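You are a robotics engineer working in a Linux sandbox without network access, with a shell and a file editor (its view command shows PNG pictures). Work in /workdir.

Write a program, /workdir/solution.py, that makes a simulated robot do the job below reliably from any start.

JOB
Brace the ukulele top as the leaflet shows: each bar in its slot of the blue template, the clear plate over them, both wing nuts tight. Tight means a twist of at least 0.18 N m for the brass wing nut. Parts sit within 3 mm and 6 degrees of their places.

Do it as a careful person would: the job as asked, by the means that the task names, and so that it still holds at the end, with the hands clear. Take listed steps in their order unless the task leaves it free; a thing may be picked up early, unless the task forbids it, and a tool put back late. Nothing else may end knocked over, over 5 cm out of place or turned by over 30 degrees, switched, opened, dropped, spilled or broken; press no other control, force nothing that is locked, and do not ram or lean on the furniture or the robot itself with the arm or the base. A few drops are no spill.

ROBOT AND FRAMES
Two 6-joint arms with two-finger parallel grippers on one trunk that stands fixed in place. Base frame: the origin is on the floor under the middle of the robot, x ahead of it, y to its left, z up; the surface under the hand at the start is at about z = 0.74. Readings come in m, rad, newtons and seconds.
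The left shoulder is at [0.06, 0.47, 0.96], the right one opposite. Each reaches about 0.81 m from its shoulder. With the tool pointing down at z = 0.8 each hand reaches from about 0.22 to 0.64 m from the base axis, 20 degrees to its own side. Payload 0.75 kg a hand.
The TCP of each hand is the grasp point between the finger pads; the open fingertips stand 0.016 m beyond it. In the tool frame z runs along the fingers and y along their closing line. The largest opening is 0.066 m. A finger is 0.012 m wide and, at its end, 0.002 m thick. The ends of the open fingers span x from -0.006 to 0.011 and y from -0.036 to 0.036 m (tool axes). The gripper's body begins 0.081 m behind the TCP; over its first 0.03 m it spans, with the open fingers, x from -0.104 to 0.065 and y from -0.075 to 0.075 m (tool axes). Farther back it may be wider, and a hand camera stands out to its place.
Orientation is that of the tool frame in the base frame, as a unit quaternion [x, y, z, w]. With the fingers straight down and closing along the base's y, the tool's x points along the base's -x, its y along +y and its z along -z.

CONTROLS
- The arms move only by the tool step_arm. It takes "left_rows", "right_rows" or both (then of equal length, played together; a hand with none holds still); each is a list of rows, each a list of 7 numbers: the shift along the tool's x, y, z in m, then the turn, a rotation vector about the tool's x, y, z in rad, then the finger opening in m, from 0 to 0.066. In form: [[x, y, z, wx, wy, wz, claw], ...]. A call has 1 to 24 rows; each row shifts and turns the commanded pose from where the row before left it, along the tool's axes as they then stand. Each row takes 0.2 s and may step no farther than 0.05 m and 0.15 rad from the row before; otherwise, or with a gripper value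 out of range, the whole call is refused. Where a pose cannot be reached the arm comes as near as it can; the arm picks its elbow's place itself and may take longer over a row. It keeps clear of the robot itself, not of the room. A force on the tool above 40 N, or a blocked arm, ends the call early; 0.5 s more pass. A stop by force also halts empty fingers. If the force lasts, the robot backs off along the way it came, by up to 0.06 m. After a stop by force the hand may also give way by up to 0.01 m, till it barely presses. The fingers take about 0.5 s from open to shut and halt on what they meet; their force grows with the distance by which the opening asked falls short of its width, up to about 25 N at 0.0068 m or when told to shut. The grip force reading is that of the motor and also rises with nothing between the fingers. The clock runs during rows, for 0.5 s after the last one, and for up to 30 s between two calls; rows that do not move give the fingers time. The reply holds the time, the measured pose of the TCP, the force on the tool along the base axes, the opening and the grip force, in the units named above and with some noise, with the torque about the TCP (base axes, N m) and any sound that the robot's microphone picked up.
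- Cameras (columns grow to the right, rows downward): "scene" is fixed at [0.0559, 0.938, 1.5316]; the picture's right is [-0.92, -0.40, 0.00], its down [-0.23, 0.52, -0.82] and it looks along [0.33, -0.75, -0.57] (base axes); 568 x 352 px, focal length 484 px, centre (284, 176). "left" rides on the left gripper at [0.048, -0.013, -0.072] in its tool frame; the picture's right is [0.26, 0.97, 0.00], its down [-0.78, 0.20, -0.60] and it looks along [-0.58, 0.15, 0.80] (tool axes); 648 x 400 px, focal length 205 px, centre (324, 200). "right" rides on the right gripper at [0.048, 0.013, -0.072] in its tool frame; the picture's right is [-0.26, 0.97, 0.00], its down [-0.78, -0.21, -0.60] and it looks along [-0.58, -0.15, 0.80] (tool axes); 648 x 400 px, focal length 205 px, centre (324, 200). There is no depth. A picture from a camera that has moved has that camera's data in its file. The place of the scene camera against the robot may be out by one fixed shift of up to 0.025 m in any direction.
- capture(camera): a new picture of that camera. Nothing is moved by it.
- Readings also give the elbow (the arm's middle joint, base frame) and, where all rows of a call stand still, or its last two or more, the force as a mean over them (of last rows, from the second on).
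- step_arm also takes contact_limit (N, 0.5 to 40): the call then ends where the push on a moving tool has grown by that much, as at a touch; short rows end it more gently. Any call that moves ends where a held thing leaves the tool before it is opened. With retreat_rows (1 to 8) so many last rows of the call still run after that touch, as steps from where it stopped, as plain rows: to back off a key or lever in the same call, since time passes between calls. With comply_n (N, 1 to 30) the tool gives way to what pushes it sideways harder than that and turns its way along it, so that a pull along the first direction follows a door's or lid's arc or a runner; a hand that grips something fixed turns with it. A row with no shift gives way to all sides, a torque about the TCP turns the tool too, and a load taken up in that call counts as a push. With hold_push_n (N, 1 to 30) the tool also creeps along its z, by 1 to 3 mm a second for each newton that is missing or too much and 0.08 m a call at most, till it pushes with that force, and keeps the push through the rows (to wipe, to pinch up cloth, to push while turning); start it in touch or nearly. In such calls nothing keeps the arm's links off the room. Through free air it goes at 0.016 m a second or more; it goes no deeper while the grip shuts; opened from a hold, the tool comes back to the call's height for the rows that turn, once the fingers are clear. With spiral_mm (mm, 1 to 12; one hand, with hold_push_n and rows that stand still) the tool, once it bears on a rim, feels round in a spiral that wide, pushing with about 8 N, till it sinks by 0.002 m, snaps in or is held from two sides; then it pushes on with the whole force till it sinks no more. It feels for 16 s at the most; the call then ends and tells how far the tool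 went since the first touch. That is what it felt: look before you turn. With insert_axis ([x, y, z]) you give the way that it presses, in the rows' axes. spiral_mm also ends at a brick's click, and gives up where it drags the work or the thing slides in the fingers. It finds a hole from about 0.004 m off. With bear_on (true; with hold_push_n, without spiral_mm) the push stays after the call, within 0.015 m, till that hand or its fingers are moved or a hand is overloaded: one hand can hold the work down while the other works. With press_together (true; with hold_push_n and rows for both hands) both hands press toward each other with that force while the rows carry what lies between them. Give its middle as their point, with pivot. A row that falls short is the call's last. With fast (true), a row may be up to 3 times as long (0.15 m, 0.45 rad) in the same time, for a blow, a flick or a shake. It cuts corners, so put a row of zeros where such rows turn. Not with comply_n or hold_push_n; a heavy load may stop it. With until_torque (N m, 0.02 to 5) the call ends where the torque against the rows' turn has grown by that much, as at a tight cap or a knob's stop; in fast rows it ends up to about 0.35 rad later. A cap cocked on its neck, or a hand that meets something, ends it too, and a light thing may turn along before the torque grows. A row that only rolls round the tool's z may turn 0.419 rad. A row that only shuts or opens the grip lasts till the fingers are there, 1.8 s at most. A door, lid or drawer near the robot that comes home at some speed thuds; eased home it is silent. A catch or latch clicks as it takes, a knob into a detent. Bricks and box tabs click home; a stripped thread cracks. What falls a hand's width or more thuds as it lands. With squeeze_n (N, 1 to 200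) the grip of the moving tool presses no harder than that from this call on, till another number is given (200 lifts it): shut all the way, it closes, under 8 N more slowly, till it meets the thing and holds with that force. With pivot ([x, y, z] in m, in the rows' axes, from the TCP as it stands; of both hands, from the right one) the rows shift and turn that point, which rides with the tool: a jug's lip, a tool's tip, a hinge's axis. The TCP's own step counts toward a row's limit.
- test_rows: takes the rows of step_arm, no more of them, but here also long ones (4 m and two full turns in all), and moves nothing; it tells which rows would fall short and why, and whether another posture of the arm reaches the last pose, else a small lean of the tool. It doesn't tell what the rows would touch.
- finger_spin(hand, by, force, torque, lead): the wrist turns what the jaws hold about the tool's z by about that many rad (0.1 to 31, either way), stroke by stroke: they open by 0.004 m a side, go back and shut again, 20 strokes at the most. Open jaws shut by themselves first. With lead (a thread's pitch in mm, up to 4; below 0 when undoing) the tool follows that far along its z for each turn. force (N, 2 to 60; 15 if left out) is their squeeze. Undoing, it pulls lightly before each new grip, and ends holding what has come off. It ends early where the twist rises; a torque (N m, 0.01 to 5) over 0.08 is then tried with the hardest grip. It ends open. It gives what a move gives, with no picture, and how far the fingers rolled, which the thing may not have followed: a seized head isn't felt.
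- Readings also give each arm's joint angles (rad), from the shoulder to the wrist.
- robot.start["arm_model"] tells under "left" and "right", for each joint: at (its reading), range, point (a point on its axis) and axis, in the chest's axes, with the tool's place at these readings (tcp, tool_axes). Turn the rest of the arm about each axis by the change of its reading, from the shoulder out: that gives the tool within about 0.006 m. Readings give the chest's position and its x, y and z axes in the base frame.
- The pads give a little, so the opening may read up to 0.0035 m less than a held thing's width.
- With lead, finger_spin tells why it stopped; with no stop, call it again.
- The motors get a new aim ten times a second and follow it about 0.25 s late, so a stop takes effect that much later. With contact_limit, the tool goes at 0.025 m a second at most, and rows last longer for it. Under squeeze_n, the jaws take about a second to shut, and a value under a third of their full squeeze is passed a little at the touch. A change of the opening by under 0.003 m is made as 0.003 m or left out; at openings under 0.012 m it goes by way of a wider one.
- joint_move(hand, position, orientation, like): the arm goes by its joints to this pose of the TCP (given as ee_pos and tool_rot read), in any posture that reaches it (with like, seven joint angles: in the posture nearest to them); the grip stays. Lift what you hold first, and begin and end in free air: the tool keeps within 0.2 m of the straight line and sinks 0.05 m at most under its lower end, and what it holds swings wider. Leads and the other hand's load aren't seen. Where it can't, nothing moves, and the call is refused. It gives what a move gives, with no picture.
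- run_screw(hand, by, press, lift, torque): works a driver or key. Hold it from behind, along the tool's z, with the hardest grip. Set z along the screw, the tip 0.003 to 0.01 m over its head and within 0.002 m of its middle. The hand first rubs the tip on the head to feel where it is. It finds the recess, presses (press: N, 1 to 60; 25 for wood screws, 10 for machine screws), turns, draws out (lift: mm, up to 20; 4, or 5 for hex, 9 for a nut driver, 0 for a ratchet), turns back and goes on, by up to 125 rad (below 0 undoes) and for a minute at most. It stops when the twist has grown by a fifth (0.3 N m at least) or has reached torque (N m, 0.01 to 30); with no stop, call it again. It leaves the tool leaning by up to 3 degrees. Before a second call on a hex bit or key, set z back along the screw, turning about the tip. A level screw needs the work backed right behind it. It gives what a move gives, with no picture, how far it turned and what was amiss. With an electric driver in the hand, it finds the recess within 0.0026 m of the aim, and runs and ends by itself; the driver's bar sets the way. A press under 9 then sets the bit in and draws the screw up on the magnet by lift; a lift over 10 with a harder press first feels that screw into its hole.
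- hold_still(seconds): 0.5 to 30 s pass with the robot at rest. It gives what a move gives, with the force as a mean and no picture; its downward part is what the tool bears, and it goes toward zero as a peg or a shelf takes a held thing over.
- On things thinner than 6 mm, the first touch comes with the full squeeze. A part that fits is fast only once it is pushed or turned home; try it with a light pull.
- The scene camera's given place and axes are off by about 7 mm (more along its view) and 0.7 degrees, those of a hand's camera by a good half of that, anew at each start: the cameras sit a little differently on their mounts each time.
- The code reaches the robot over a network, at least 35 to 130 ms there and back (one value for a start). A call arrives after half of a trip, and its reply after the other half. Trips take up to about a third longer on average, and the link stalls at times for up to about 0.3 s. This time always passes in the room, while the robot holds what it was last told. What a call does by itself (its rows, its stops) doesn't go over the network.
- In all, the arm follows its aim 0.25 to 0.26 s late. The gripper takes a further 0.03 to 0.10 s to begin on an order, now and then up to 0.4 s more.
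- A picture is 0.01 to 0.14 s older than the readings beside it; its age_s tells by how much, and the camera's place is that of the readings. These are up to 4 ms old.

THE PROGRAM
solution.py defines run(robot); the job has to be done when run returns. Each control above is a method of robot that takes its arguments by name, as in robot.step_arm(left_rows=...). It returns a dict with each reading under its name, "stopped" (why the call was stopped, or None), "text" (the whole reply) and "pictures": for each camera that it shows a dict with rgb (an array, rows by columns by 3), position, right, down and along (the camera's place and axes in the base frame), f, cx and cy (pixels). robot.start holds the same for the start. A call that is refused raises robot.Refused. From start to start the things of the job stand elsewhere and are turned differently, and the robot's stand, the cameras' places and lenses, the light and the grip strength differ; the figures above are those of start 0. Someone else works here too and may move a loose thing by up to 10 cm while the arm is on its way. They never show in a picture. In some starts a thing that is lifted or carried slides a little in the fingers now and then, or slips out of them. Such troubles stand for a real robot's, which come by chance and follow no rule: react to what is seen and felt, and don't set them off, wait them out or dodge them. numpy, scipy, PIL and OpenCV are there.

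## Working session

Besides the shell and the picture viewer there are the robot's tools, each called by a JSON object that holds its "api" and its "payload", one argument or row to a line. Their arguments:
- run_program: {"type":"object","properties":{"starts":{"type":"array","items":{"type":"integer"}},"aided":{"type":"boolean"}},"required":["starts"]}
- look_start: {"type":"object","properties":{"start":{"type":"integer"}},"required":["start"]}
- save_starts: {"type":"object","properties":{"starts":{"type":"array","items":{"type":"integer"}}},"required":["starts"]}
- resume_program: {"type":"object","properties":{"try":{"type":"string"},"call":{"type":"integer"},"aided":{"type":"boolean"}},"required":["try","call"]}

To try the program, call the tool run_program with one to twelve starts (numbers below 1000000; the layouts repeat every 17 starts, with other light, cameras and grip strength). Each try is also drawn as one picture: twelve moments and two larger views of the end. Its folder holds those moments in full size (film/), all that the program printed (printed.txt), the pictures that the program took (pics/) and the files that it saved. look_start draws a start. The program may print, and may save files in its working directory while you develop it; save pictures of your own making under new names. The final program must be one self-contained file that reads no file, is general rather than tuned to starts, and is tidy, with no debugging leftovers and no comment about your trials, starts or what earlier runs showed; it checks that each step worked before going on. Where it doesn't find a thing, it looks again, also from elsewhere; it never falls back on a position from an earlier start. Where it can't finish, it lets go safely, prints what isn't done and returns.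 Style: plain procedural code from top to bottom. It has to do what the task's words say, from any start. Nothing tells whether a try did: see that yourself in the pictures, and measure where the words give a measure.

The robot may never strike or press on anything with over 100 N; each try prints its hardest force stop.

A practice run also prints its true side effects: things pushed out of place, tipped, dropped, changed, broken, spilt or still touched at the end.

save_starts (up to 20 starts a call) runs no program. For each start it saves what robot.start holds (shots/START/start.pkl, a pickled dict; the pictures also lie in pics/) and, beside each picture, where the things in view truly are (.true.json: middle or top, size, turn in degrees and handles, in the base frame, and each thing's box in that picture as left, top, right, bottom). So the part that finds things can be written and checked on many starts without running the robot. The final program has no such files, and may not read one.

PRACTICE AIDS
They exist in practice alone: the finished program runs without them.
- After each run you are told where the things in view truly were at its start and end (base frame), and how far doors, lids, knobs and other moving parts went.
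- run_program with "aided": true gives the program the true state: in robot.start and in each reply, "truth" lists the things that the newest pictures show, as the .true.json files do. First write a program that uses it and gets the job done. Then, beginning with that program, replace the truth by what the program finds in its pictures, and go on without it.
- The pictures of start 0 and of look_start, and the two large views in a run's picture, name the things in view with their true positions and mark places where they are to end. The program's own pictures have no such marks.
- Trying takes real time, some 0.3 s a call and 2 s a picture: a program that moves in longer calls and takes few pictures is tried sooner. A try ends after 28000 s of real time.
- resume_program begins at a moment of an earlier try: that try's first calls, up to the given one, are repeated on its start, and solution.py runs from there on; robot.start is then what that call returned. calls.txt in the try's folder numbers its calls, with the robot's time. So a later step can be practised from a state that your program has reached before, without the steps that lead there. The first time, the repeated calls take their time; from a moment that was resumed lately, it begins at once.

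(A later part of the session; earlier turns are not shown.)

```bash
cd /workdir && cat src/30_grasp.py src/40_move.py
```

```text
# ---------------------------------------------------------------- taking hold

PAD_GIVE = 1.1 * MM                         # the opening reads this much under a held part's width
LEANS = np.arange(-49, 50, 7) * DEG
SKEWS = np.arange(-35, 36, 7) * DEG
TWISTS = np.array([-50, -35, -18, 18, 35, 50]) * DEG


def grip_at(point, up, across, lean):
    """Tool pose in a part's frame: fingertips at the point, closing along across, coming from up
    and leaning about the closing line."""
    along = -turn(lean * across) @ up
    axes = np.c_[np.cross(across, along), across, along]
    return point - axes @ TIP, axes


def nut_grips(up, skews):
    """A nut is held by its wing tips, by the hub's sides if it stands, or by the hub's faces if it lies."""
    found, normal = [], unit(up * [0, 1, 1])
    for flip in (1, -1):
        for lean in LEANS:
            dip = abs(np.sin(lean)) * MM
            if up[2] > 0.9:
                sides = grip_at((3 * dip - 5.5 * MM) * UP, UP, np.array([0.0, flip, 0]), lean)
                found.append((lean ** 2, sides if abs(lean) > DEG else (sides[0] * UP, sides[1]), 15 * MM, 6 * MM))
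            for skew in skews:
                price, swing = 1 + lean ** 2 + (skew / 0.3) ** 2, turn(skew * np.cross(normal, [1, 0, 0]))
                wings = grip_at(2.5 * (MM * UP + dip * normal), swing @ normal, flip * swing[:, 0], lean)
                beyond = 3.5 * MM + HALF["wing nut"][0] * abs(wings[1][0, 2])
                found.append((price + 8 * (1 - swing @ normal @ up), shifted(wings, beyond * wings[1][:, 2]), 34 * MM, 5 * MM))
                if abs(up[2]) < 0.8:
                    level = unit(UP - up * up[2])
                    swing = turn(skew * np.cross(up, level))
                    faces = grip_at(NUT_HUB + up * (2 * dip + (2 - 5 * abs(up[2])) * MM), swing @ up, flip * swing @ level, lean)
                    found.append((price, faces, abs(faces[1][2, 1]) * 9 * MM + norm(faces[1][:2, 1]) * 15 * MM, 5.5 * MM))
    return found


def grips(kind, up, skews=SKEWS, places=9, twists=(0.0,)):
    """Ways to hold a part from the side that faces along up (in its own frame), cheapest first.
    The hand may lean along the part, be skewed across it, or be twisted so that the jaws turn it.
    Each is its price, the grip, the width between the fingers, and how deep they go."""
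    if kind == "wing nut":
        return sorted(nut_grips(up, skews), key=lambda option: option[0])
    half, found = HALF[kind], []
    face = 1 + int(abs(up[2]) > abs(up[1]))
    normal = np.eye(3)[face] * np.sign(up[face])
    depth = 15 * MM if kind == "plate" else min(8.5 * MM, 2 * half[face] - 1.5 * MM)
    offsets = np.linspace(-1, 1, places) * (half[0] - 10 * MM) * (places > 1)
    for skew, twist, lean, flip in product(skews, twists, LEANS, (1, -1)):
        top, across = (turn(twist * normal) @ about_x(skew) @ axis for axis in (normal, np.cross(normal, [flip, 0, 0])))
        edge, side = about_z(abs(skew))[:2, :2] @ [half[face], half[3 - face]]
        grip = grip_at(top * (edge - depth + 5 * MM * abs(np.sin(lean))), top, across, lean)
        price = lean ** 2 + (skew / 0.25) ** 2 + (twist / 0.5) ** 2 + 2 * (1 - top @ up)
        width = 2 * side / np.cos(twist) + 12 * MM * abs(np.tan(twist))
        found += [(price + ((abs(offset) - 11 * MM * (normal[2] < 1)) / 0.06) ** 2, shifted(grip, [offset, 0, 0]), width, depth) for offset in offsets]
    return sorted(found, key=lambda option: option[0])


def squared(kind, grip, gap=None):
    """The grip once the jaws are shut: they centre the part and turn two of its sides to the pads,
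    or jam on two edges. The gap between them tells which. A nut's wing tips stay as they are."""
    position, axes = invert(grip)
    half = HALF[kind]
    spans = list(np.diag(half))
    if gap is not None and kind not in ("plate", "wing nut"):
        spans += [half * [0, 1, 1], half * [0, 1, -1]]
    span = min(spans, key=lambda span: np.arccos(min(abs(axes[1] @ unit(span)), 1))
               + (0 if gap is None else min(abs(2 * norm(span) - PAD_GIVE - gap) / (3 * MM), 1.0)))
    axis = axes @ unit(span) * np.sign(axes[1] @ span)
    swing = turn(np.cross(axis, [0, 1, 0]) / np.sinc(np.arccos(min(axis[1], 1)) / np.pi))
    if kind == "wing nut" and span[0]:
        swing = np.eye(3)
    middle = axes @ NUT_HUB * (kind == "wing nut")
    return invert((TIP + (swing @ (position + middle - TIP)) * [1, 0, 1] - swing @ middle, swing @ axes))


def fit_fingers(pose, width, depth, floors, others):
    """The widest opening and the deepest reach for which there is room at a grasp:
    their price, the opening, and how far short of the full depth the fingers stay."""
    options = [(extra + 8 * MM / (depth - short), width + spare * MM, short)
               for spare, extra in ((16, 0), (10, 0.3), (6, 1), (3.5, 2)) for short in np.linspace(0, depth - 1.2 * MM, int(depth / (1.3 * MM)) + 1)]
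    best = (np.inf, None, None)
    for price, opening, short in options[-1:] + sorted(options[:-1]):
        if price < best[0]:
            at, (points, margins) = shifted(pose, short * UP), hand_points(opening)
            room = distances(carry(at, points), others)
            if np.all(room > 0.35 * margins - 0.5 * MM) and clearance(at, (points, margins), floors) > -0.7 * MM:
                best = min(best, (price + 0.5 * max(0.0, 3 * MM - (room - margins).min()) / MM, opening, short), key=lambda option: option[0])
            elif best[1] is None:
                break
    return best


def turned_by_jaws(kind, pose, jaws):
    """Where a bar lies once jaws that stand twisted to it have shut."""
    tip = carry(jaws, TIP)
    twist = (np.arctan2(jaws[1][1, 1], jaws[1][0, 1]) - heading_of(pose)) % np.pi - np.pi / 2
    return compose((tip, about_z(twist)), shifted(pose, -tip)) if abs(twist) > 10 * DEG and kind != "wing nut" else pose


def choose_grip(thing, sequel, twists=(0.0,)):
    """The cheapest way to pick a part up; sequel(hand, grip) prices what is then to be done with it.
    Returns the price, hand, grip, opening, and the depth of the hold; an infinite price if there is none."""
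    kind, up = thing["kind"], thing["pose"][1][2]
    floors, others, best = supports(), clutter(thing), (np.inf, None)
    for price, grip, width, depth in grips(kind, up, twists=twists):
        if price + 0.5 > best[0]:
            break
        pose = compose(thing["pose"], grip)
        if any(twists) and distances(spine(kind, turned_by_jaws(kind, thing["pose"], pose)) + 2 * MM * UP, floors + others).min() < 5 * MM:
            continue
        for hand in HANDS:
            total = price + strain(hand, pose, width + 16 * MM) + 0.3 * thing["tries"] * JOB["chance"].random()
            if total + 0.5 < best[0] and total + 0.5 + sequel(hand, squared(kind, grip)) < best[0]:
                extra, opening, short = fit_fingers(pose, width, depth, floors, others)
                if total + extra < best[0] and reachable(hand, shifted(pose, 0.04 * UP), opening):
                    final = shifted(grip, short * up)
                    total += extra + sequel(hand, squared(kind, final))
                    best = min(best, (total, hand, final, opening, depth - short), key=lambda option: option[0])
    log("plan", kind, best[0], *([best[1], show(best[2]), best[3] * 1000, best[4] * 1000] if best[1] else []))
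    return best


def refine(kind, pose, view, height=1 * MM):
    """The pose of a part that should be just ahead of the fingers, and the share that agrees."""
    swing = 3 * MM / HALF[kind][0]
    turned = [nudged(pose, np.r_[0, 0, 0, 0, 0, angle]) for angle in np.linspace(-swing, swing, 5)]
    tint = tint_of(kind, pose[0])
    _, start = search_body([view], SHAPES[kind], turned, tint, level_shifts(7 * MM, 0.75 * MM))[0]
    spread = np.array([5 * MM, 5 * MM, height, 0.7 * DEG, 0.7 * DEG, swing])
    found, share, _ = fit_body([view], SHAPES[kind], start, tint, (4, 3, 2, 2), spread, slack=0.1 * MM)
    log("refine", kind, show(found), share, difference(found, pose)[:3] * 1000, true_near(kind, found[0]))
    return found, share


def shut_on(hand, kind, pose):
    """Shut the jaws on a part at this pose. Returns the grip, or None if they hold nothing."""
    set_fingers(hand, 0)
    log("gap", kind, ARM[hand]["gap"] * 1000, difference(aim_of(hand), tool(hand))[:3] * 1000, ARM[hand]["force"])
    return squared(kind, compose(invert(pose), tool(hand)), ARM[hand]["gap"]) if ARM[hand]["gap"] > 3 * MM else None


def withdraw(hand, opening, way=UP):
    """Open the fingers and draw them away."""
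    set_fingers(hand, opening)
    path = line(hand, tool(hand), shifted(tool(hand), 0.04 * way), 8 * MM)
    follow(hand, [np.clip(q, JOINT_LOW, JOINT_HIGH) for q in path])


def grasp(thing, hand, grip, opening, depth):
    """Take hold of a part where it lies."""
    kind = thing["kind"]
    thing["tries"] += 1
    park(OTHER[hand])
    travel(hand, shifted(compose(thing["pose"], grip), 0.035 * UP), opening)
    found, share = refine(kind, thing["pose"], look(hand))
    if share < 0.4:
        raise Setback(f"the {kind} does not show between the fingers")
    thing["pose"] = found
    pose = compose(found, grip)
    settle(hand, shifted(pose, 0.016 * UP), tolerance=min(1.5 * MM, (opening - 4 * MM) / 14))
    close_in(hand, shifted(pose, -0.5 * max(0.0, 5 * MM - depth) * UP))
    grip = shut_on(hand, kind, turned_by_jaws(kind, found, pose))
    if grip is None:
        withdraw(hand, opening)
        if thing["share"] < 0.65:
            JOB["barren"].append(found[0])
            forget(thing)
        raise Setback(f"the fingers missed the {kind}")
    thing.update(hand=hand, grip=grip)


def inspect_grip(thing, view):
    """Make sure that a part is still held, and fit its outline in the hand's own picture."""
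    kind, pose = thing["kind"], invert(thing["grip"])
    if view["gap"] < 3 * MM:
        raise Setback(f"the {kind} has slipped out")
    own, parts, tint = [{**view, "camera": camera_mount(view["hand"])}], SHAPES[kind], tint_of(kind)
    along = unit(np.array([pose[1][0, 0], 0, pose[1][2, 0]]) if kind != "wing nut" else np.array([1.0, 0, 0]))
    frame = None, np.c_[along, [0, 1, 0], np.cross(along, [0, 1, 0])]
    found, share, _ = fit_body(own, parts, pose, tint, (8, 6, 4, 3, 2, 2), spread_of(frame, (4, 0.4, 0.8), (1.5, 0.8, 0.7)), slack=0.05 * MM)
    if share < 0.7:
        tipped = [compose((TIP, about_y(angle * DEG)), shifted(pose, -TIP)) for angle in range(-30, 31, 3)]
        shifts = level_grid(np.arange(-14, 15) * MM, np.arange(-4, 7, 2) * MM, 0.0).reshape(-1, 3) @ frame[1][:, [0, 2, 1]].T
        _, start = search_body(own, parts, tipped, tint, shifts)[0]
        slid, better, _ = fit_body(own, parts, start, tint, (4, 3, 2, 2), spread_of(frame, (3, 0.4, 1.5), (1.5, 2, 0.7)), slack=0.05 * MM)
        log("  slid?", better, difference(slid, pose) * 1000)
        if better > share + 0.15:
            found, share = slid, better
    log("grip", kind, share, difference(found, pose) * 1000, show(compose(tool(view["hand"]), found)), true_near(kind, pose_of(thing)[0]))
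    if share > 0.4:
        thing["grip"] = invert(found)


def lift(thing):
    hand = thing["hand"]
    close_in(hand, shifted(aim_of(hand), 0.04 * UP), (4 if thing["kind"] == "plate" else 8) * MM)
    inspect_grip(thing, look(hand))


# ---------------------------------------------------------------- moving parts about

DETOUR = 4.5                                # the price of putting a part down to take it anew


def placing(hand, kind, grip, targets):
    """The price of setting a part that is held so at the best of these poses on the jig, and that pose."""
    tip, upright, best = carry(grip, TIP), -grip[1][2, 2], (np.inf, None)
    if abs(grip[1][1, 1]) < 0.95 or upright < (0.97 if kind == "wing nut" else 0.62):
        return best
    price = (tip[0] / (0.03 if kind == "plate" else 0.02)) ** 2 + 3 * (1 - upright) + max(0.0, tip[2] - 2 * MM) / (1.5 * MM)
    for target in targets:
        pose = compose(compose(JOB["place"], target), grip)
        total = price + strain(hand, pose)
        if total < best[0] and reachable(hand, shifted(pose, 0.025 * UP)):
            if "brace" not in kind or clearance(pose, hand_points(15 * MM), clutter()[:2]) > 0:
                best = total, target
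    return best


def outlook(hand, kind, grip, targets, detour=DETOUR):
    """The price of what is left to do with a part that is held so."""
    return min(placing(hand, kind, grip, targets)[0], detour * (2 + grip[1][2, 2]))


def free_spots(kind):
    """Poses at which a part would lie flat and alone, with their prices. The bench's edge is near the
    board, and a pale brace hardly shows on the jig's base."""
    prices = {0.0: 2 if "brace" in kind else np.inf, BOARD_TOP: 0, BASE_TOP: 5 * ("brace" in kind)}
    size = (PLATE_SHEET.max(0) if kind == "plate" else HALF[kind]) / MM + (8 if kind == "wing nut" else 5)
    footprint, solids = fill(block((-size[0], size[0]), (-size[1], size[1]), (0, 0)), 8 * MM), clutter()
    for x in np.arange(-0.123, 0.17, 0.04):
        for y in np.arange(-0.22, 0.27, 0.02):
            for heading in np.arange(0, 360, 45) * DEG:
                pose = compose(JOB["place"], (np.array([x, y, 0]), about_z(heading)))
                points = carry(pose, footprint)
                floor = ground(points)
                price = min(price if abs(floor - top).max() < MM else np.inf for top, price in prices.items())
                if price < np.inf and points[:, 0].min() > -0.135 and distances(points + (floor[0] + 6 * MM) * UP, solids).min() > 12 * MM:
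                    yield price, shifted(pose, floor[0] * UP)


def attitudes(kind, grip):
    """How a held part may be turned as it is let go: the price, its axes then, and its axes at rest.
    A nut that is let go at a small tilt falls upright; failing that it can go on its side."""
    if kind != "wing nut" or grip[1][2, 2] < -0.8:
        return [(0.0, np.eye(3), np.eye(3))]
    hinge = unit(np.cross(UP, grip[1][:, 2]))
    return ([(4 * tilt ** 2, turn(tilt * hinge), np.eye(3)) for tilt in np.array([0, 14, 26, 34]) * DEG]
            + [(1.0, about_x(roll), about_x(roll)) for roll in np.array([90, -90, 125, -125]) * DEG])


def spare_of(kind):
    """How far the fingers open past a part's width to let go of it."""
    return (5 if kind == "wing nut" else 10) * MM


def choose_spot(thing, targets):
    """The pose in which to put a held part down so that it can be taken anew and set at a target;
    None if the grip allows none."""
    kind, hand, grip = thing["kind"], thing["hand"], thing["grip"]
    cloud, solids, best = hand_points(ARM[hand]["gap"] + spare_of(kind)), obstacles(), (np.inf, None)
    spots = list(free_spots(kind))
    for extra, held, end in attitudes(kind, grip):
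        sequels = sorted([(price + outlook(taker, kind, other, targets), taker, other, hand_points(width + 12 * MM))
                          for price, other, width, _ in grips(kind, end[2], [0], 1) for taker in HANDS], key=lambda sequel: sequel[0])
        for rent, spot in spots:
            release, lying = [compose(spot, (height_of(kind, axes) * UP, axes)) for axes in (held, end)]
            pose = compose(release, grip)
            total = rent + strain(hand, pose) + extra * (21 if on_base(spot[0]) else 1)
            if total + sequels[0][0] < best[0] and pose[1][2, 2] < -0.4 and reachable(hand, shifted(pose, 0.03 * UP)):
                total += np.interp(clearance(pose, cloud, solids), [-4 * MM, -1.5 * MM], [8, 0], left=np.inf)
                for price, taker, other, opened in sequels:
                    again = compose(lying, other)
                    if total + price >= best[0]:
                        break
                    if total + price + strain(taker, again) < best[0] and clearance(shifted(again, 3 * MM * UP), opened, solids) > -1.5 * MM:
                        best = total + price + strain(taker, again), release
    log("spot", kind, best[0], best[1] and show(best[1]))
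    return best[1]


def put_down(thing, spot):
    hand = thing["hand"]
    if strain(hand, compose(spot, thing["grip"])) == np.inf:
        raise Setback(f"there is no place to put the {thing['kind']} down")
    park(OTHER[hand])
    travel(hand, shifted(compose(spot, thing["grip"]), 0.025 * UP))
    inspect_grip(thing, look(hand))
    pose = compose(spot, thing["grip"])
    settle(hand, shifted(pose, 7 * MM * UP), 0.01 * UP, 1.5 * MM, 3)
    close_in(hand, pose, 2 * MM)
    thing.update(hand=None, pose=spot, regrip=False)
    withdraw(hand, ARM[hand]["gap"] + spare_of(thing["kind"]), -pose[1][:, 2])


def choose_meeting(thing):
    """Where the hands can meet so that the empty one takes a part from its upper side.
    Returns the part's pose, the taker's grip and its opening."""
    kind, giver = thing["kind"], thing["hand"]
    holder = hand_solids(thing["grip"], ARM[giver]["gap"]) + hand_solids(thing["grip"], ARM[giver]["gap"] + 10 * MM)
    offers = []
    for price, grip, width, _ in grips(kind, UP, [0]):
        room = clearance(grip, hand_points(width + 18 * MM), holder)
        if abs(grip[1][1, 1]) > 0.95 and room > 0:
            offers.append((price + 0.4 * max(0.0, 7 * MM - room) / MM, grip, width + 18 * MM))
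    offers = sorted(offers, key=lambda offer: offer[0])[:40]
    solids, best = obstacles(), (np.inf,)
    middle = carry(invert(JOB["jig"]), np.array([0.3, 0, 0.74]))
    for position in [np.array([x, middle[1], z]) for x in (-0.06, 0.02) for z in (0.15, 0.22)]:
        for swing in np.arange(-90, 91, 30) * DEG:
            for tilt in np.arange(0, 91, 18) * DEG:
                for roll in np.arange(0, 360, 30) * DEG:
                    pose = position, about_z(bearing(giver, position) + swing) @ about_y(-tilt) @ DOWN @ about_z(roll)
                    own = strain(giver, pose) + 5 * position[2]
                    part = compose(pose, invert(thing["grip"]))
                    for price, grip, opening in offers:
                        if own + price > best[0]:
                            break
                        other = compose(part, grip)
                        total = own + price + strain(OTHER[giver], other)
                        if (total < best[0] and all(reachable(hand, shifted(at, -0.045 * at[1][:, 2]), WIDE) and clearance(at, hand_points(WIDE), solids) > 0.02
                                                    for hand, at in ((giver, pose), (OTHER[giver], other)))):
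                            best = total, part, grip, opening
    if best[0] == np.inf:
        raise Setback(f"the hands cannot meet to turn the {kind} upright")
    log("meeting", best[0], show(best[1]), show(best[2]), show(thing["grip"]))
    return best[1:]


def hand_over(thing):
    """Pass a part that lay on its side or back to the other hand, which takes it from its top."""
    kind, giver = thing["kind"], thing["hand"]
    taker = OTHER[giver]
    pose, grip, opening = choose_meeting(thing)
    travel(giver, compose(pose, thing["grip"]))
    inspect_grip(thing, look(giver))
    back = -compose(pose, grip)[1][:, 2]
    travel(taker, shifted(compose(pose_of(thing), grip), 0.04 * back), opening)
    view, pose = look(taker), pose_of(thing)
    across = level_shifts(6 * MM, 0.75 * MM) @ tool(taker)[1].T
    _, start = search_body([view], SHAPES[kind], [pose], tint_of(kind), across)[0]
    found, share, _ = fit_body([view], SHAPES[kind], start, tint_of(kind), (4, 3, 2, 2), spread_of(tool(taker), (4, 4, 1.5), (3, 3, 3)), slack=0.1 * MM)
    log("offered", share, show(pose), show(found), true_near(kind, pose[0]))
    mark("offered")
    pose = found if share > 0.45 else pose
    settle(taker, shifted(compose(pose, grip), 0.018 * back), 0.015 * back, 1.5 * MM)
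    close_in(taker, compose(pose, grip))
    grip = shut_on(taker, kind, pose)
    if grip is None:
        withdraw(taker, opening, back)
        park(taker)
        raise Setback(f"the other hand missed the {kind}")
    thing.update(hand=taker, grip=grip, regrip=True)
    withdraw(giver, ARM[giver]["gap"] + 12 * MM, -tool(giver)[1][:, 2])
    park(giver)
    inspect_grip(thing, look(taker))


def take_bottle(bottle, places):
    """Lift a bottle by its cap, so that it can be stood, unturned, at the first possible of these places.
    Returns that place."""
    kind, hand, tint = bottle["kind"], nearer_hand(bottle["pose"][0]), np.zeros(4)
    views = look_from_both_sides(hand, bottle["pose"], 0.19, np.pi / 4)
    _, start = search_body(views, SHAPES[kind], [bottle["pose"]], tint, level_shifts(24 * MM, 1.5 * MM))[0]
    pose, share, _ = fit_body(views, SHAPES[kind], start, tint, (4, 3, 2, 2), spread_of(start, (4, 4, 1), (0.3, 0.3, 0.1)))
    log("bottle", share, show(pose), true_near("guitar polish bottle", pose[0]))
    if share < 0.3:
        raise Setback(f"the {kind} is not to be seen")
    bottle["pose"] = np.r_[pose[0][:2], HALF[kind][2]], np.eye(3)
    cap = SHAPES[kind][1].max(0)
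    holds = [grip_at(0.68 * cap[2] * UP, UP, about_z(heading * DEG)[:, 0], lean) for heading in range(0, 360, 20) for lean in LEANS[3:-3]]
    opening, solids = 2 * cap[0] + 20 * MM, supports() + clutter(bottle)
    for place in places:
        def price(grip):
            ends = [compose((end, np.eye(3)), grip) for end in (bottle["pose"][0], place)]
            return 3 * grip[1][2, 2] + sum(strain(hand, end, opening) + strain(hand, shifted(end, 0.06 * UP), opening)
                                           + 100 * (clearance(end, hand_points(opening), solids) < 2 * MM) for end in ends)

        grip = min(holds, key=price)
        if price(grip) < 10:
            break
    else:
        raise Setback(f"the {kind} cannot be moved")
    hold = compose(bottle["pose"], grip)
    log("bottle plan", price(grip), show(hold), place * 1000)
    travel(hand, shifted(hold, 0.045 * UP), opening)
    settle(hand, shifted(hold, 0.024 * UP), tolerance=1.5 * MM)
    close_in(hand, hold)
    set_fingers(hand, 0)
    log("bottle gap", ARM[hand]["gap"] * 1000)
    if abs(ARM[hand]["gap"] + PAD_GIVE - 2 * cap[0]) > 5 * MM:
        withdraw(hand, opening)
        raise Setback(f"the fingers missed the cap of the {kind}")
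    bottle.update(hand=hand, grip=compose(invert(bottle["pose"]), tool(hand)), home=bottle["home"] or bottle["pose"])
    glide(hand, shifted(hold, 0.03 * UP), 5 * MM)
    return place


def stand_bottle(bottle, place):
    hand, pose = bottle["hand"], compose((place, np.eye(3)), bottle["grip"])
    travel(hand, shifted(pose, 0.025 * UP))
    settle(hand, shifted(pose, 7 * MM * UP), 0.01 * UP, 1.5 * MM, 3)
    close_in(hand, shifted(pose, -1 * MM * UP), 2 * MM)
    bottle.update(hand=None, pose=(place, np.eye(3)))
    withdraw(hand, ARM[hand]["gap"] + 20 * MM)
    mark("bottle stood")


def return_bottles():
    for bottle in JOB["bottles"]:
        if bottle["home"]:
            stand_bottle(bottle, take_bottle(bottle, [bottle["home"][0]]))
            bottle["home"] = None


def shove(thing, twists, shift):
    """Shut the jaws on a part by any grip at all, which may turn it, slide it a little, and let go."""
    _, hand, *hold = choose_grip(thing, lambda hand, grip: 0.0, twists)
    if hand is None:
        forget(thing)
        raise Setback(f"neither hand can get at the {thing['kind']}")
    grasp(thing, hand, *hold)
    glide(hand, shifted(aim_of(hand), shift * [1, SIDE[hand], 1]), 5 * MM)
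    thing.update(hand=None, pose=grounded(thing["kind"], pose_of(thing)))
    withdraw(hand, hold[1])


def make_room(thing):
    """For a part that no hand can take as it is: set aside the bottle next to it, or else turn the part."""
    bottle = min(JOB["bottles"], key=lambda bottle: norm(bottle["pose"][0] - thing["pose"][0]))
    if bottle["home"] or norm(bottle["pose"][0] - thing["pose"][0]) > 0.11:
        return shove(thing, TWISTS, np.zeros(3))
    half = HALF[bottle["kind"]]
    places = level_grid(np.arange(-0.1, 0.2, 0.015), np.arange(0.34, 0.4, 0.015), half[2]).reshape(-1, 3)
    places = places[distances(places * [1, 1, 0.3], clutter(bottle)) > half[0] + 10 * MM]
    stand_bottle(bottle, take_bottle(bottle, sorted(places, key=lambda place: -norm(place - thing["pose"][0]))))


def pick_up(thing, targets, limit):
    """Lift a part by the grip that best suits its targets, after making room for that if need be."""
    kind = thing["kind"]
    for attempt in range(4):
        study(nearer_hand(thing["pose"][0]), thing)
        price, hand, *hold = choose_grip(thing, lambda hand, grip: outlook(hand, kind, grip, targets, limit))
        if kind == "plate" and price > 5.5 and not attempt and thing["pose"][0][2] < BASE_TOP:
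            shove(thing, [0.0], np.array([-0.022, 0.065, 0.001]))
        elif hand is None:
            make_room(thing)
        else:
            grasp(thing, hand, *hold)
            return lift(thing)
    raise Setback(f"neither hand can get at the {kind}")


def bring(kind, targets):
    """Get a part of this kind into a hand, so held that it can be set at one of these poses on the
    jig. Returns the part and that pose."""
    thing = next_part(kind)
    for detours in range(5):
        limit = DETOUR * (1 + detours + 2 * (kind == "plate"))
        if not thing["hand"]:
            pick_up(thing, targets, limit)
        price, target = placing(thing["hand"], kind, thing["grip"], targets)
        log("held", kind, price)
        if price < limit + 1 and not thing.get("regrip"):
            return thing, target
        spot = choose_spot(thing, targets)
        if spot is None and kind not in ("plate", "wing nut"):
            mark("before hand-over")
            hand_over(thing)
            spot = choose_spot(thing, targets)
        put_down(thing, spot or thing["pose"])
    raise Setback(f"no good hold on the {kind} was found")
```

```bash
cd /workdir && ls runs/020_start54; grep -v -E "calib|candidate|stops so far|stroke|twist" runs/020_start54/log.txt | awk '/bars checked/{f=1} f' | cut -c1-220 | head -150
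```

```text
calls.txt
film
film.png
log.txt
pics
printed.txt
rec.pkl
solution.py
[300 653s] MARK bars checked
[300 653s] STEP plate
[304 662s] study plate (175.4,0.2,24.7 y90.0 p0.0 r-0.1) 0.855 (175,0,20 y-90 T0)
[304 662s] plan plate 0.641 left (3.4,0.0,10.0 y180.0 p0.0 r180.0) 36.0 15.0
[307 668s] refine plate (175.0,-2.0,24.9 y90.0 p1.2 r-0.0) 0.928 [-0.34 -2.29  0.14] (175,0,20 y-90 T0)
[313 678s] gap plate 19.6 [-0.2  -1.44  2.54] [ 5.  -3.3  4. ]
[317 682s] grip plate 0.865 [ 0.07 -0.11 -1.36  2.44 20.34  3.43] (174.8,-3.2,67.5 y89.6 p0.1 r-0.1) (175,-1,61 y-90 T0)
[317 682s] held plate 0.009
[322 701s] grip plate 0.802 [ 9.22  0.12  0.3   4.55 16.32 -3.  ] (0.1,9.2,96.2 y-89.8 p-1.3 r-0.5) (0,-2,91 y90 T1)
[322 701s] aim (0.4,-1.5,-0.8 y-0.1 p-0.1 r-0.1) (0,0,37 y-90 T0)
[322 701s] MARK aimed
[327 710s]   down 3.5 [ 0.28 -0.72  0.02] [ 0.  -1.6  2.4] 0.605
[328 711s]   down 2.3 [ 0.7  -0.8   0.01] [0.6 0.2 2.8] 0.702
[329 712s]   down 1.1 [ 0.69 -0.79  1.13] [-0.1  0.9  7.2] 2.176
[330 713s]   down -0.1 [ 0.8  -0.9   2.32] [-1.   1.5 10.5] 3.4
[333 715s] grip plate 0.78 [-3.17  0.04  0.33  4.54 20.57 -3.07] (1.1,-4.6,95.9 y-89.9 p-1.4 r-0.5) (1,-13,91 y90 T1)
[333 715s] aim (0.2,-1.5,-1.0 y-0.2 p0.0 r-0.1) (0,0,37 y-90 T0)
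[333 715s] MARK aimed
[336 721s]   down 3.5 [ 0.57  0.99 -0.94] [-1.6  0.7  1.2] -0.012
[337 722s]   down 2.3 [ 0.48  1.09 -0.38] [-1.8  1.6  3.8] 0.824
[338 722s]   down 1.1 [0.56 1.09 0.83] [-1.5  2.4  8.6] 2.427
[341 725s] grip plate 0.801 [ 7.59  0.11  0.01 21.13 13.86 -2.29] (1.2,6.3,96.5 y-90.3 p-1.1 r-1.3) (1,-9,92 y90 T0)
[341 725s] aim (0.3,-1.4,-0.9 y-0.3 p0.1 r0.0) (0,0,37 y-90 T0)
[341 725s] MARK aimed
[343 728s]   down 3.5 [ 0.31  0.38 -0.49] [0.1 0.3 2. ] 0.335
[344 729s]   down 2.3 [ 0.32  0.12 -0.16] [-1.7  0.   1.6] 0.345
[345 730s]   down 1.1 [0.44 0.25 0.46] [-1.4  0.5  4.7] 1.327
[346 731s]   down -0.1 [0.43 0.17 1.67] [-2.1  1.6  9.2] 2.856
[349 734s] grip plate 0.771 [ 2.84 -0.05 -0.6  -9.18 13.45  1.02] (0.7,2.1,96.4 y-90.1 p-0.8 r0.4) (1,-17,92 y90 T1)
[349 734s] aim (0.5,-1.4,-0.8 y-0.3 p0.1 r-0.1) (0,0,37 y-90 T0)
[349 734s] MARK aimed
[351 737s]   down 3.5 [-0.02  0.87 -1.79] [-1.6  1.7 -1.8] -1.048
[352 738s]   down 2.3 [-0.25  1.25 -2.47] [-2.   3.2  0.2] -0.775
[353 739s]   down 1.1 [-0.18  1.19 -1.33] [-1.6  2.2  1.1] -0.17
[354 740s]   down -0.1 [ 0.06  0.89 -0.4 ] [-1.1  3.2  1.3] 0.192
[355 741s]   down -1.3 [0.62 0.4  0.52] [-1.3  1.7  1.8] 0.623
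[356 742s]   down -2.5 [ 0.57  0.47 -0.26] [-2.1  3.1  3.1] 0.689
[357 743s]   down -3.7 [0.91 0.04 0.38] [-0.2  2.7  2.7] 0.802
[360 746s] grip plate 0.799 [  0.17  -0.14  -0.17 -21.94 -21.13   3.33] (0.4,-1.9,95.7 y-90.6 p1.0 r1.0) (1,-21,91 y89 T2)
[360 746s] aim (0.3,-1.5,-0.7 y-0.2 p0.0 r-0.1) (0,0,37 y-90 T0)
[360 746s] MARK aimed
[363 751s]   down 3.5 [-0.13  0.01 -0.23] [0.6 0.9 0.3] -0.0
[364 752s]   down 2.3 [-0.24 -0.22 -0.29] [ 0.8 -0.4  0.7] 0.077
[365 753s]   down 1.1 [-0.15 -0.05 -0.26] [ 0.2 -1.1  0.9] 0.14
[366 754s]   down -0.1 [ 0.   -0.   -0.21] [ 0.3 -1.   0.3] 0.006
[367 755s]   down -1.3 [ 0.27 -0.27  0.77] [-1.   0.9  2.5] 0.88
[368 756s]   down -2.5 [ 0.39 -0.29  1.04] [-1.8  0.9  2.5] 0.97
[369 757s]   down -3.7 [ 0.49 -0.22  1.25] [-0.7  0.4  2.7] 1.09
[370 758s]   down -4.9 [ 0.45 -0.6   1.38] [-0.4  1.8  2.5] 1.084
[371 759s]   down -7.0 [ 0.85 -0.71  1.82] [-1.5  1.2  2.3] 1.182
[372 760s]   down -9.0 [ 1.2  -0.96  1.7 ] [-0.9  0.4  2.6] 1.217
[373 760s]   tipped -3.0 (3,-21,71 y90 T4)
[376 764s] grip plate 0.795 [ -9.5   -0.13  -0.68 -25.26  -2.13   1.79] (-0.2,-11.9,100.3 y-90.2 p0.4 r1.3) (0,-21,95 y90 T1)
[376 764s] aim (0.3,-1.4,-0.9 y-0.2 p-0.0 r-0.0) (0,0,37 y-90 T0)
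[376 764s] MARK aimed
[379 769s]   down 3.5 [-0.52 -0.18  0.19] [-1.5  2.5  0.4] 0.164
[380 770s]   down 2.3 [-0.6   0.16  0.64] [-1.2  1.4  3.7] 1.138
[381 771s]   down 1.1 [-0.61  0.17  1.76] [-1.2  2.   6.3] 2.162
[382 772s]   down -0.1 [-0.53  0.18  2.97] [-1.9  1.4  9.2] 3.289
[385 775s] grip plate 0.849 [-0.36 -0.03 -0.37 -3.03 14.61 -0.99] (-0.1,-1.2,97.7 y-90.3 p-1.3 r-0.2) (0,-10,92 y90 T2)
[385 775s] aim (0.4,-1.4,-1.1 y-0.2 p-0.0 r-0.1) (0,0,37 y-90 T0)
[385 775s] MARK aimed
[387 778s]   down 3.5 [0.51 0.16 0.81] [-0.1 -0.9  2.3] 0.846
[388 779s]   down 2.3 [0.6  0.07 1.04] [0.2 0.1 5.8] 1.798
[389 780s]   down 1.1 [ 0.68 -0.01  2.26] [-1.3  1.  10.1] 3.279
[392 783s] grip plate 0.828 [ 1.17  0.    0.08  5.14 25.69 -3.88] (-0.8,0.9,95.9 y-89.5 p-1.9 r-0.5) (0,-9,90 y90 T2)
[392 783s] aim (0.4,-1.6,-0.9 y-0.2 p-0.0 r-0.1) (0,0,37 y-90 T0)
[392 783s] MARK aimed
[394 786s]   down 3.5 [ 0.3   0.25 -0.13] [ 0.3 -1.7  2.5] 0.58
[395 787s]   down 2.3 [0.29 0.14 0.57] [ 0.1 -0.1  7.6] 2.09
[396 788s]   down 1.1 [0.37 0.14 1.78] [ 0.  -1.2 11.8] 3.543
[397 789s] SETBACK plate the plate does not go over the stud
[400 793s] held plate 0.123
[402 794s] grip plate 0.815 [ 6.27  0.02 -0.44  6.09 18.26 -0.81] (0.0,4.4,99.3 y-89.5 p-1.2 r-0.2) (0,-12,94 y90 T1)
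[402 794s] aim (0.6,-1.7,-0.7 y-0.2 p0.0 r-0.1) (0,0,37 y-90 T0)
[402 794s] MARK aimed
[405 800s]   down 3.5 [-0.16 -0.05 -0.03] [ 1.1 -0.3  0.9] 0.215
[406 800s]   down 2.3 [-0.1  -0.03 -0.24] [ 0.7 -0.9 -0.1] -0.103
[407 801s]   down 1.1 [-0.28 -0.16 -0.31] [ 0.9 -1.3  0. ] -0.102
[408 802s]   down -0.1 [-0.   -0.41  0.4 ] [0.5 0.6 2.4] 0.735
[409 803s]   down -1.3 [ 0.07 -0.48  1.54] [-0.5  1.1  3. ] 1.265
[410 804s]   down -2.5 [ 0.11 -0.59  0.97] [-0.4  0.8  2.3] 0.898
[411 805s]   down -3.7 [ 0.38 -0.55  1.32] [-1.   1.   2.3] 1.014
[412 806s]   down -4.9 [ 0.42 -0.65  1.33] [0.  0.3 1.7] 0.867
[413 808s]   down -7.0 [ 0.67 -0.77  2.04] [-0.5  0.1  3.5] 1.556
[414 809s]   down -9.0 [ 0.77 -0.95  1.55] [0.4 0.5 1.6] 0.915
[415 809s]   tipped -1.5 (1,-19,70 y89 T5)
[418 812s] grip plate 0.851 [ -3.62  -0.04   0.16 -13.05 -26.79   3.24] (-0.6,-6.5,98.0 y-90.2 p1.3 r0.5) (0,-19,93 y90 T3)
[418 812s] aim (0.7,-2.4,-1.5 y-0.1 p0.4 r-0.0) (0,-1,37 y-90 T0)
[418 812s] MARK aimed
[423 821s]   down 3.5 [-0.26  0.14  0.16] [-0.3  2.1  4.3] 1.127
[424 822s]   down 2.3 [-0.26  0.14  1.36] [-2.8  2.   6.9] 2.177
[425 823s]   down 1.1 [-0.18  0.14  2.56] [-2.5  2.5  9.4] 3.205
[426 824s]   down -0.1 [-0.13  0.1   3.78] [-3.2  2.7 10.5] 3.883
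[429 827s] grip plate 0.823 [-2.37  0.02 -0.19  2.76 20.01 -1.27] (-0.8,-4.5,96.1 y-89.8 p-1.3 r-0.7) (-1,-15,90 y90 T2)
[429 827s] aim (0.5,-1.6,-0.8 y-0.2 p0.0 r-0.0) (0,-1,37 y-90 T0)
[429 827s] MARK aimed
[432 832s]   down 3.5 [-0.11 -0.13 -0.4 ] [ 0.7 -1.   1.1] 0.14
[433 833s]   down 2.3 [-0.05 -0.11  0.64] [-0.7 -0.9  3.9] 1.19
[434 834s]   down 1.1 [-0.05 -0.11  1.84] [-0.5  0.3  8.3] 2.69
[437 836s] grip plate 0.797 [  3.64   0.06  -0.6  -40.85  14.51   1.31] (-0.0,3.4,96.6 y-90.2 p-1.3 r2.1) (0,-11,91 y90 T2)
[437 836s] aim (0.5,-1.5,-1.0 y-0.1 p-0.0 r-0.1) (0,-1,37 y-90 T0)
[437 836s] MARK aimed
[439 840s]   down 3.5 [-1.33 -0.66 -0.66] [-1.   0.   0.9] 0.003
[440 841s]   down 2.3 [-1.8  -0.6  -0.52] [-1.6  0.9  1. ] 0.075
[441 842s]   down 1.1 [-1.49 -0.66  0.54] [-2.3  1.3  2. ] 0.682
[442 843s]   down -0.1 [-1.1  -0.68  0.22] [-1.9  1.4  3.2] 0.874
[443 844s]   down -1.3 [-0.77 -0.8   0.58] [-0.6  0.5  2.2] 0.745
[444 845s]   down -2.5 [-0.89 -0.85  1.02] [0.2 0.5 3.1] 1.114
[445 846s]   down -3.7 [-0.52 -0.87  1.15] [-0.1 -0.4  2.7] 1.06
[446 847s]   down -4.9 [-0.5  -0.96  0.85] [-0.5  0.2  2.6] 0.935
[447 848s]   down -7.0 [-0.06 -1.22  1.48] [-0.4 -0.3  3. ] 1.244
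[448 849s]   down -9.0 [-0.72 -1.08  1.12] [-0.5  0.9  2.4] 0.973
[449 849s]   tipped -2.5 (-1,-17,69 y89 T6)
[452 853s] grip plate 0.821 [ -7.13  -0.05   0.22  17.81 -20.58   3.34] (0.0,-8.7,99.5 y-90.1 p1.1 r-1.1) (0,-16,94 y90 T5)
[452 853s] aim (0.5,-1.4,-0.8 y-0.2 p-0.1 r-0.1) (1,-1,37 y-90 T0)
[452 853s] MARK aimed
[456 860s]   down 3.5 [0.85 0.14 0.04] [ 1.1 -0.5  1.6] 0.413
[457 861s]   down 2.3 [0.94 0.15 0.9 ] [0.5 0.  8. ] 2.301
[458 862s]   down 1.1 [0.85 0.18 2.03] [ 1.5 -2.5 12.1] 3.701
[461 864s] grip plate 0.844 [-2.56  0.02  0.17 22.15 26.07 -2.43] (0.5,-2.9,95.4 y-89.7 p-1.8 r-1.6) (1,-7,90 y90 T3)
[461 864s] aim (0.5,-1.8,-1.0 y-0.1 p-0.1 r-0.1) (1,-1,37 y-90 T0)
[461 864s] MARK aimed
[464 870s]   down 3.5 [ 0.1   0.39 -0.14] [-0.3  0.1  2.5] 0.58
[465 870s]   down 2.3 [0.14 0.34 0.78] [-0.4 -0.1  2.6] 0.909
[466 872s]   down 1.1 [0.22 0.35 1.91] [-1.   0.1  7.4] 2.486
[469 874s] grip plate 0.845 [ 4.43 -0.09 -0.37 -7.24 21.15 -2.36] (-0.4,4.1,97.0 y-89.7 p-1.6 r0.2) (0,-5,91 y90 T2)
[469 874s] aim (0.5,-1.9,-0.7 y-0.1 p-0.1 r-0.1) (1,-1,37 y-90 T0)
[469 874s] MARK aimed
[471 877s]   down 3.5 [-0.09 -0.03  0.08] [ 0.1 -0.2  3.3] 0.85
[472 878s]   down 2.3 [0.02 0.03 0.57] [-1.2  0.3  6.9] 1.915
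[473 879s]   down 1.1 [0.02 0.03 1.77] [-0.2  0.4  9.4] 2.94
[474 880s]   down -0.1 [ 0.09 -0.03  2.91] [ 0.3  0.7 14.5] 4.594
[477 883s] grip plate 0.789 [-1.18 -0.01 -0.24 -0.09 22.6  -1.57] (-0.5,-1.7,96.1 y-89.7 p-1.7 r-0.2) (0,-9,90 y90 T2)
[477 883s] aim (0.5,-1.9,-0.9 y-0.1 p-0.0 r-0.1) (1,-1,37 y-90 T0)
[477 883s] MARK aimed
[480 888s]   down 3.5 [-0.17 -0.05 -0.3 ] [-2.2  2.6  1.8] 0.35
[481 889s]   down 2.3 [-0.23  0.03  0.95] [-1.6  2.3  5.1] 1.591
[482 890s]   down 1.1 [-0.17  0.02  2.16] [-2.6  2.6  6.2] 2.269
[483 891s]   down -0.1 [-0.11 -0.05  3.23] [-2.3  2.7 10.1] 3.602
[484 893s] SETBACK plate the plate does not go over the stud
[487 896s] held plate 0.081
[489 898s] grip plate 0.844 [10.34  0.   -0.68  7.12 20.59  0.2 ] (1.6,9.0,99.8 y-90.3 p-1.2 r-0.4) (2,-9,94 y90 T2)
[489 898s] aim (0.7,-1.6,-0.7 y-0.2 p-0.1 r-0.0) (1,-1,37 y-90 T0)
[489 898s] MARK aimed
[493 905s]   down 3.5 [ 0.43  1.01 -0.87] [-0.6  1.4  0.1] -0.264
[494 906s]   down 2.3 [0.45 0.99 0.15] [ 0.6 -0.4 -0.1] 0.025
[495 907s]   down 1.1 [0.57 1.04 0.06] [-0.7  2.1  1.7] 0.443
[496 908s]   down -0.1 [0.83 0.52 1.16] [0.8 1.1 1.7] 0.81
[497 909s]   down -1.3 [1.26 0.28 1.49] [-1.5  0.8  2.4] 1.097
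```

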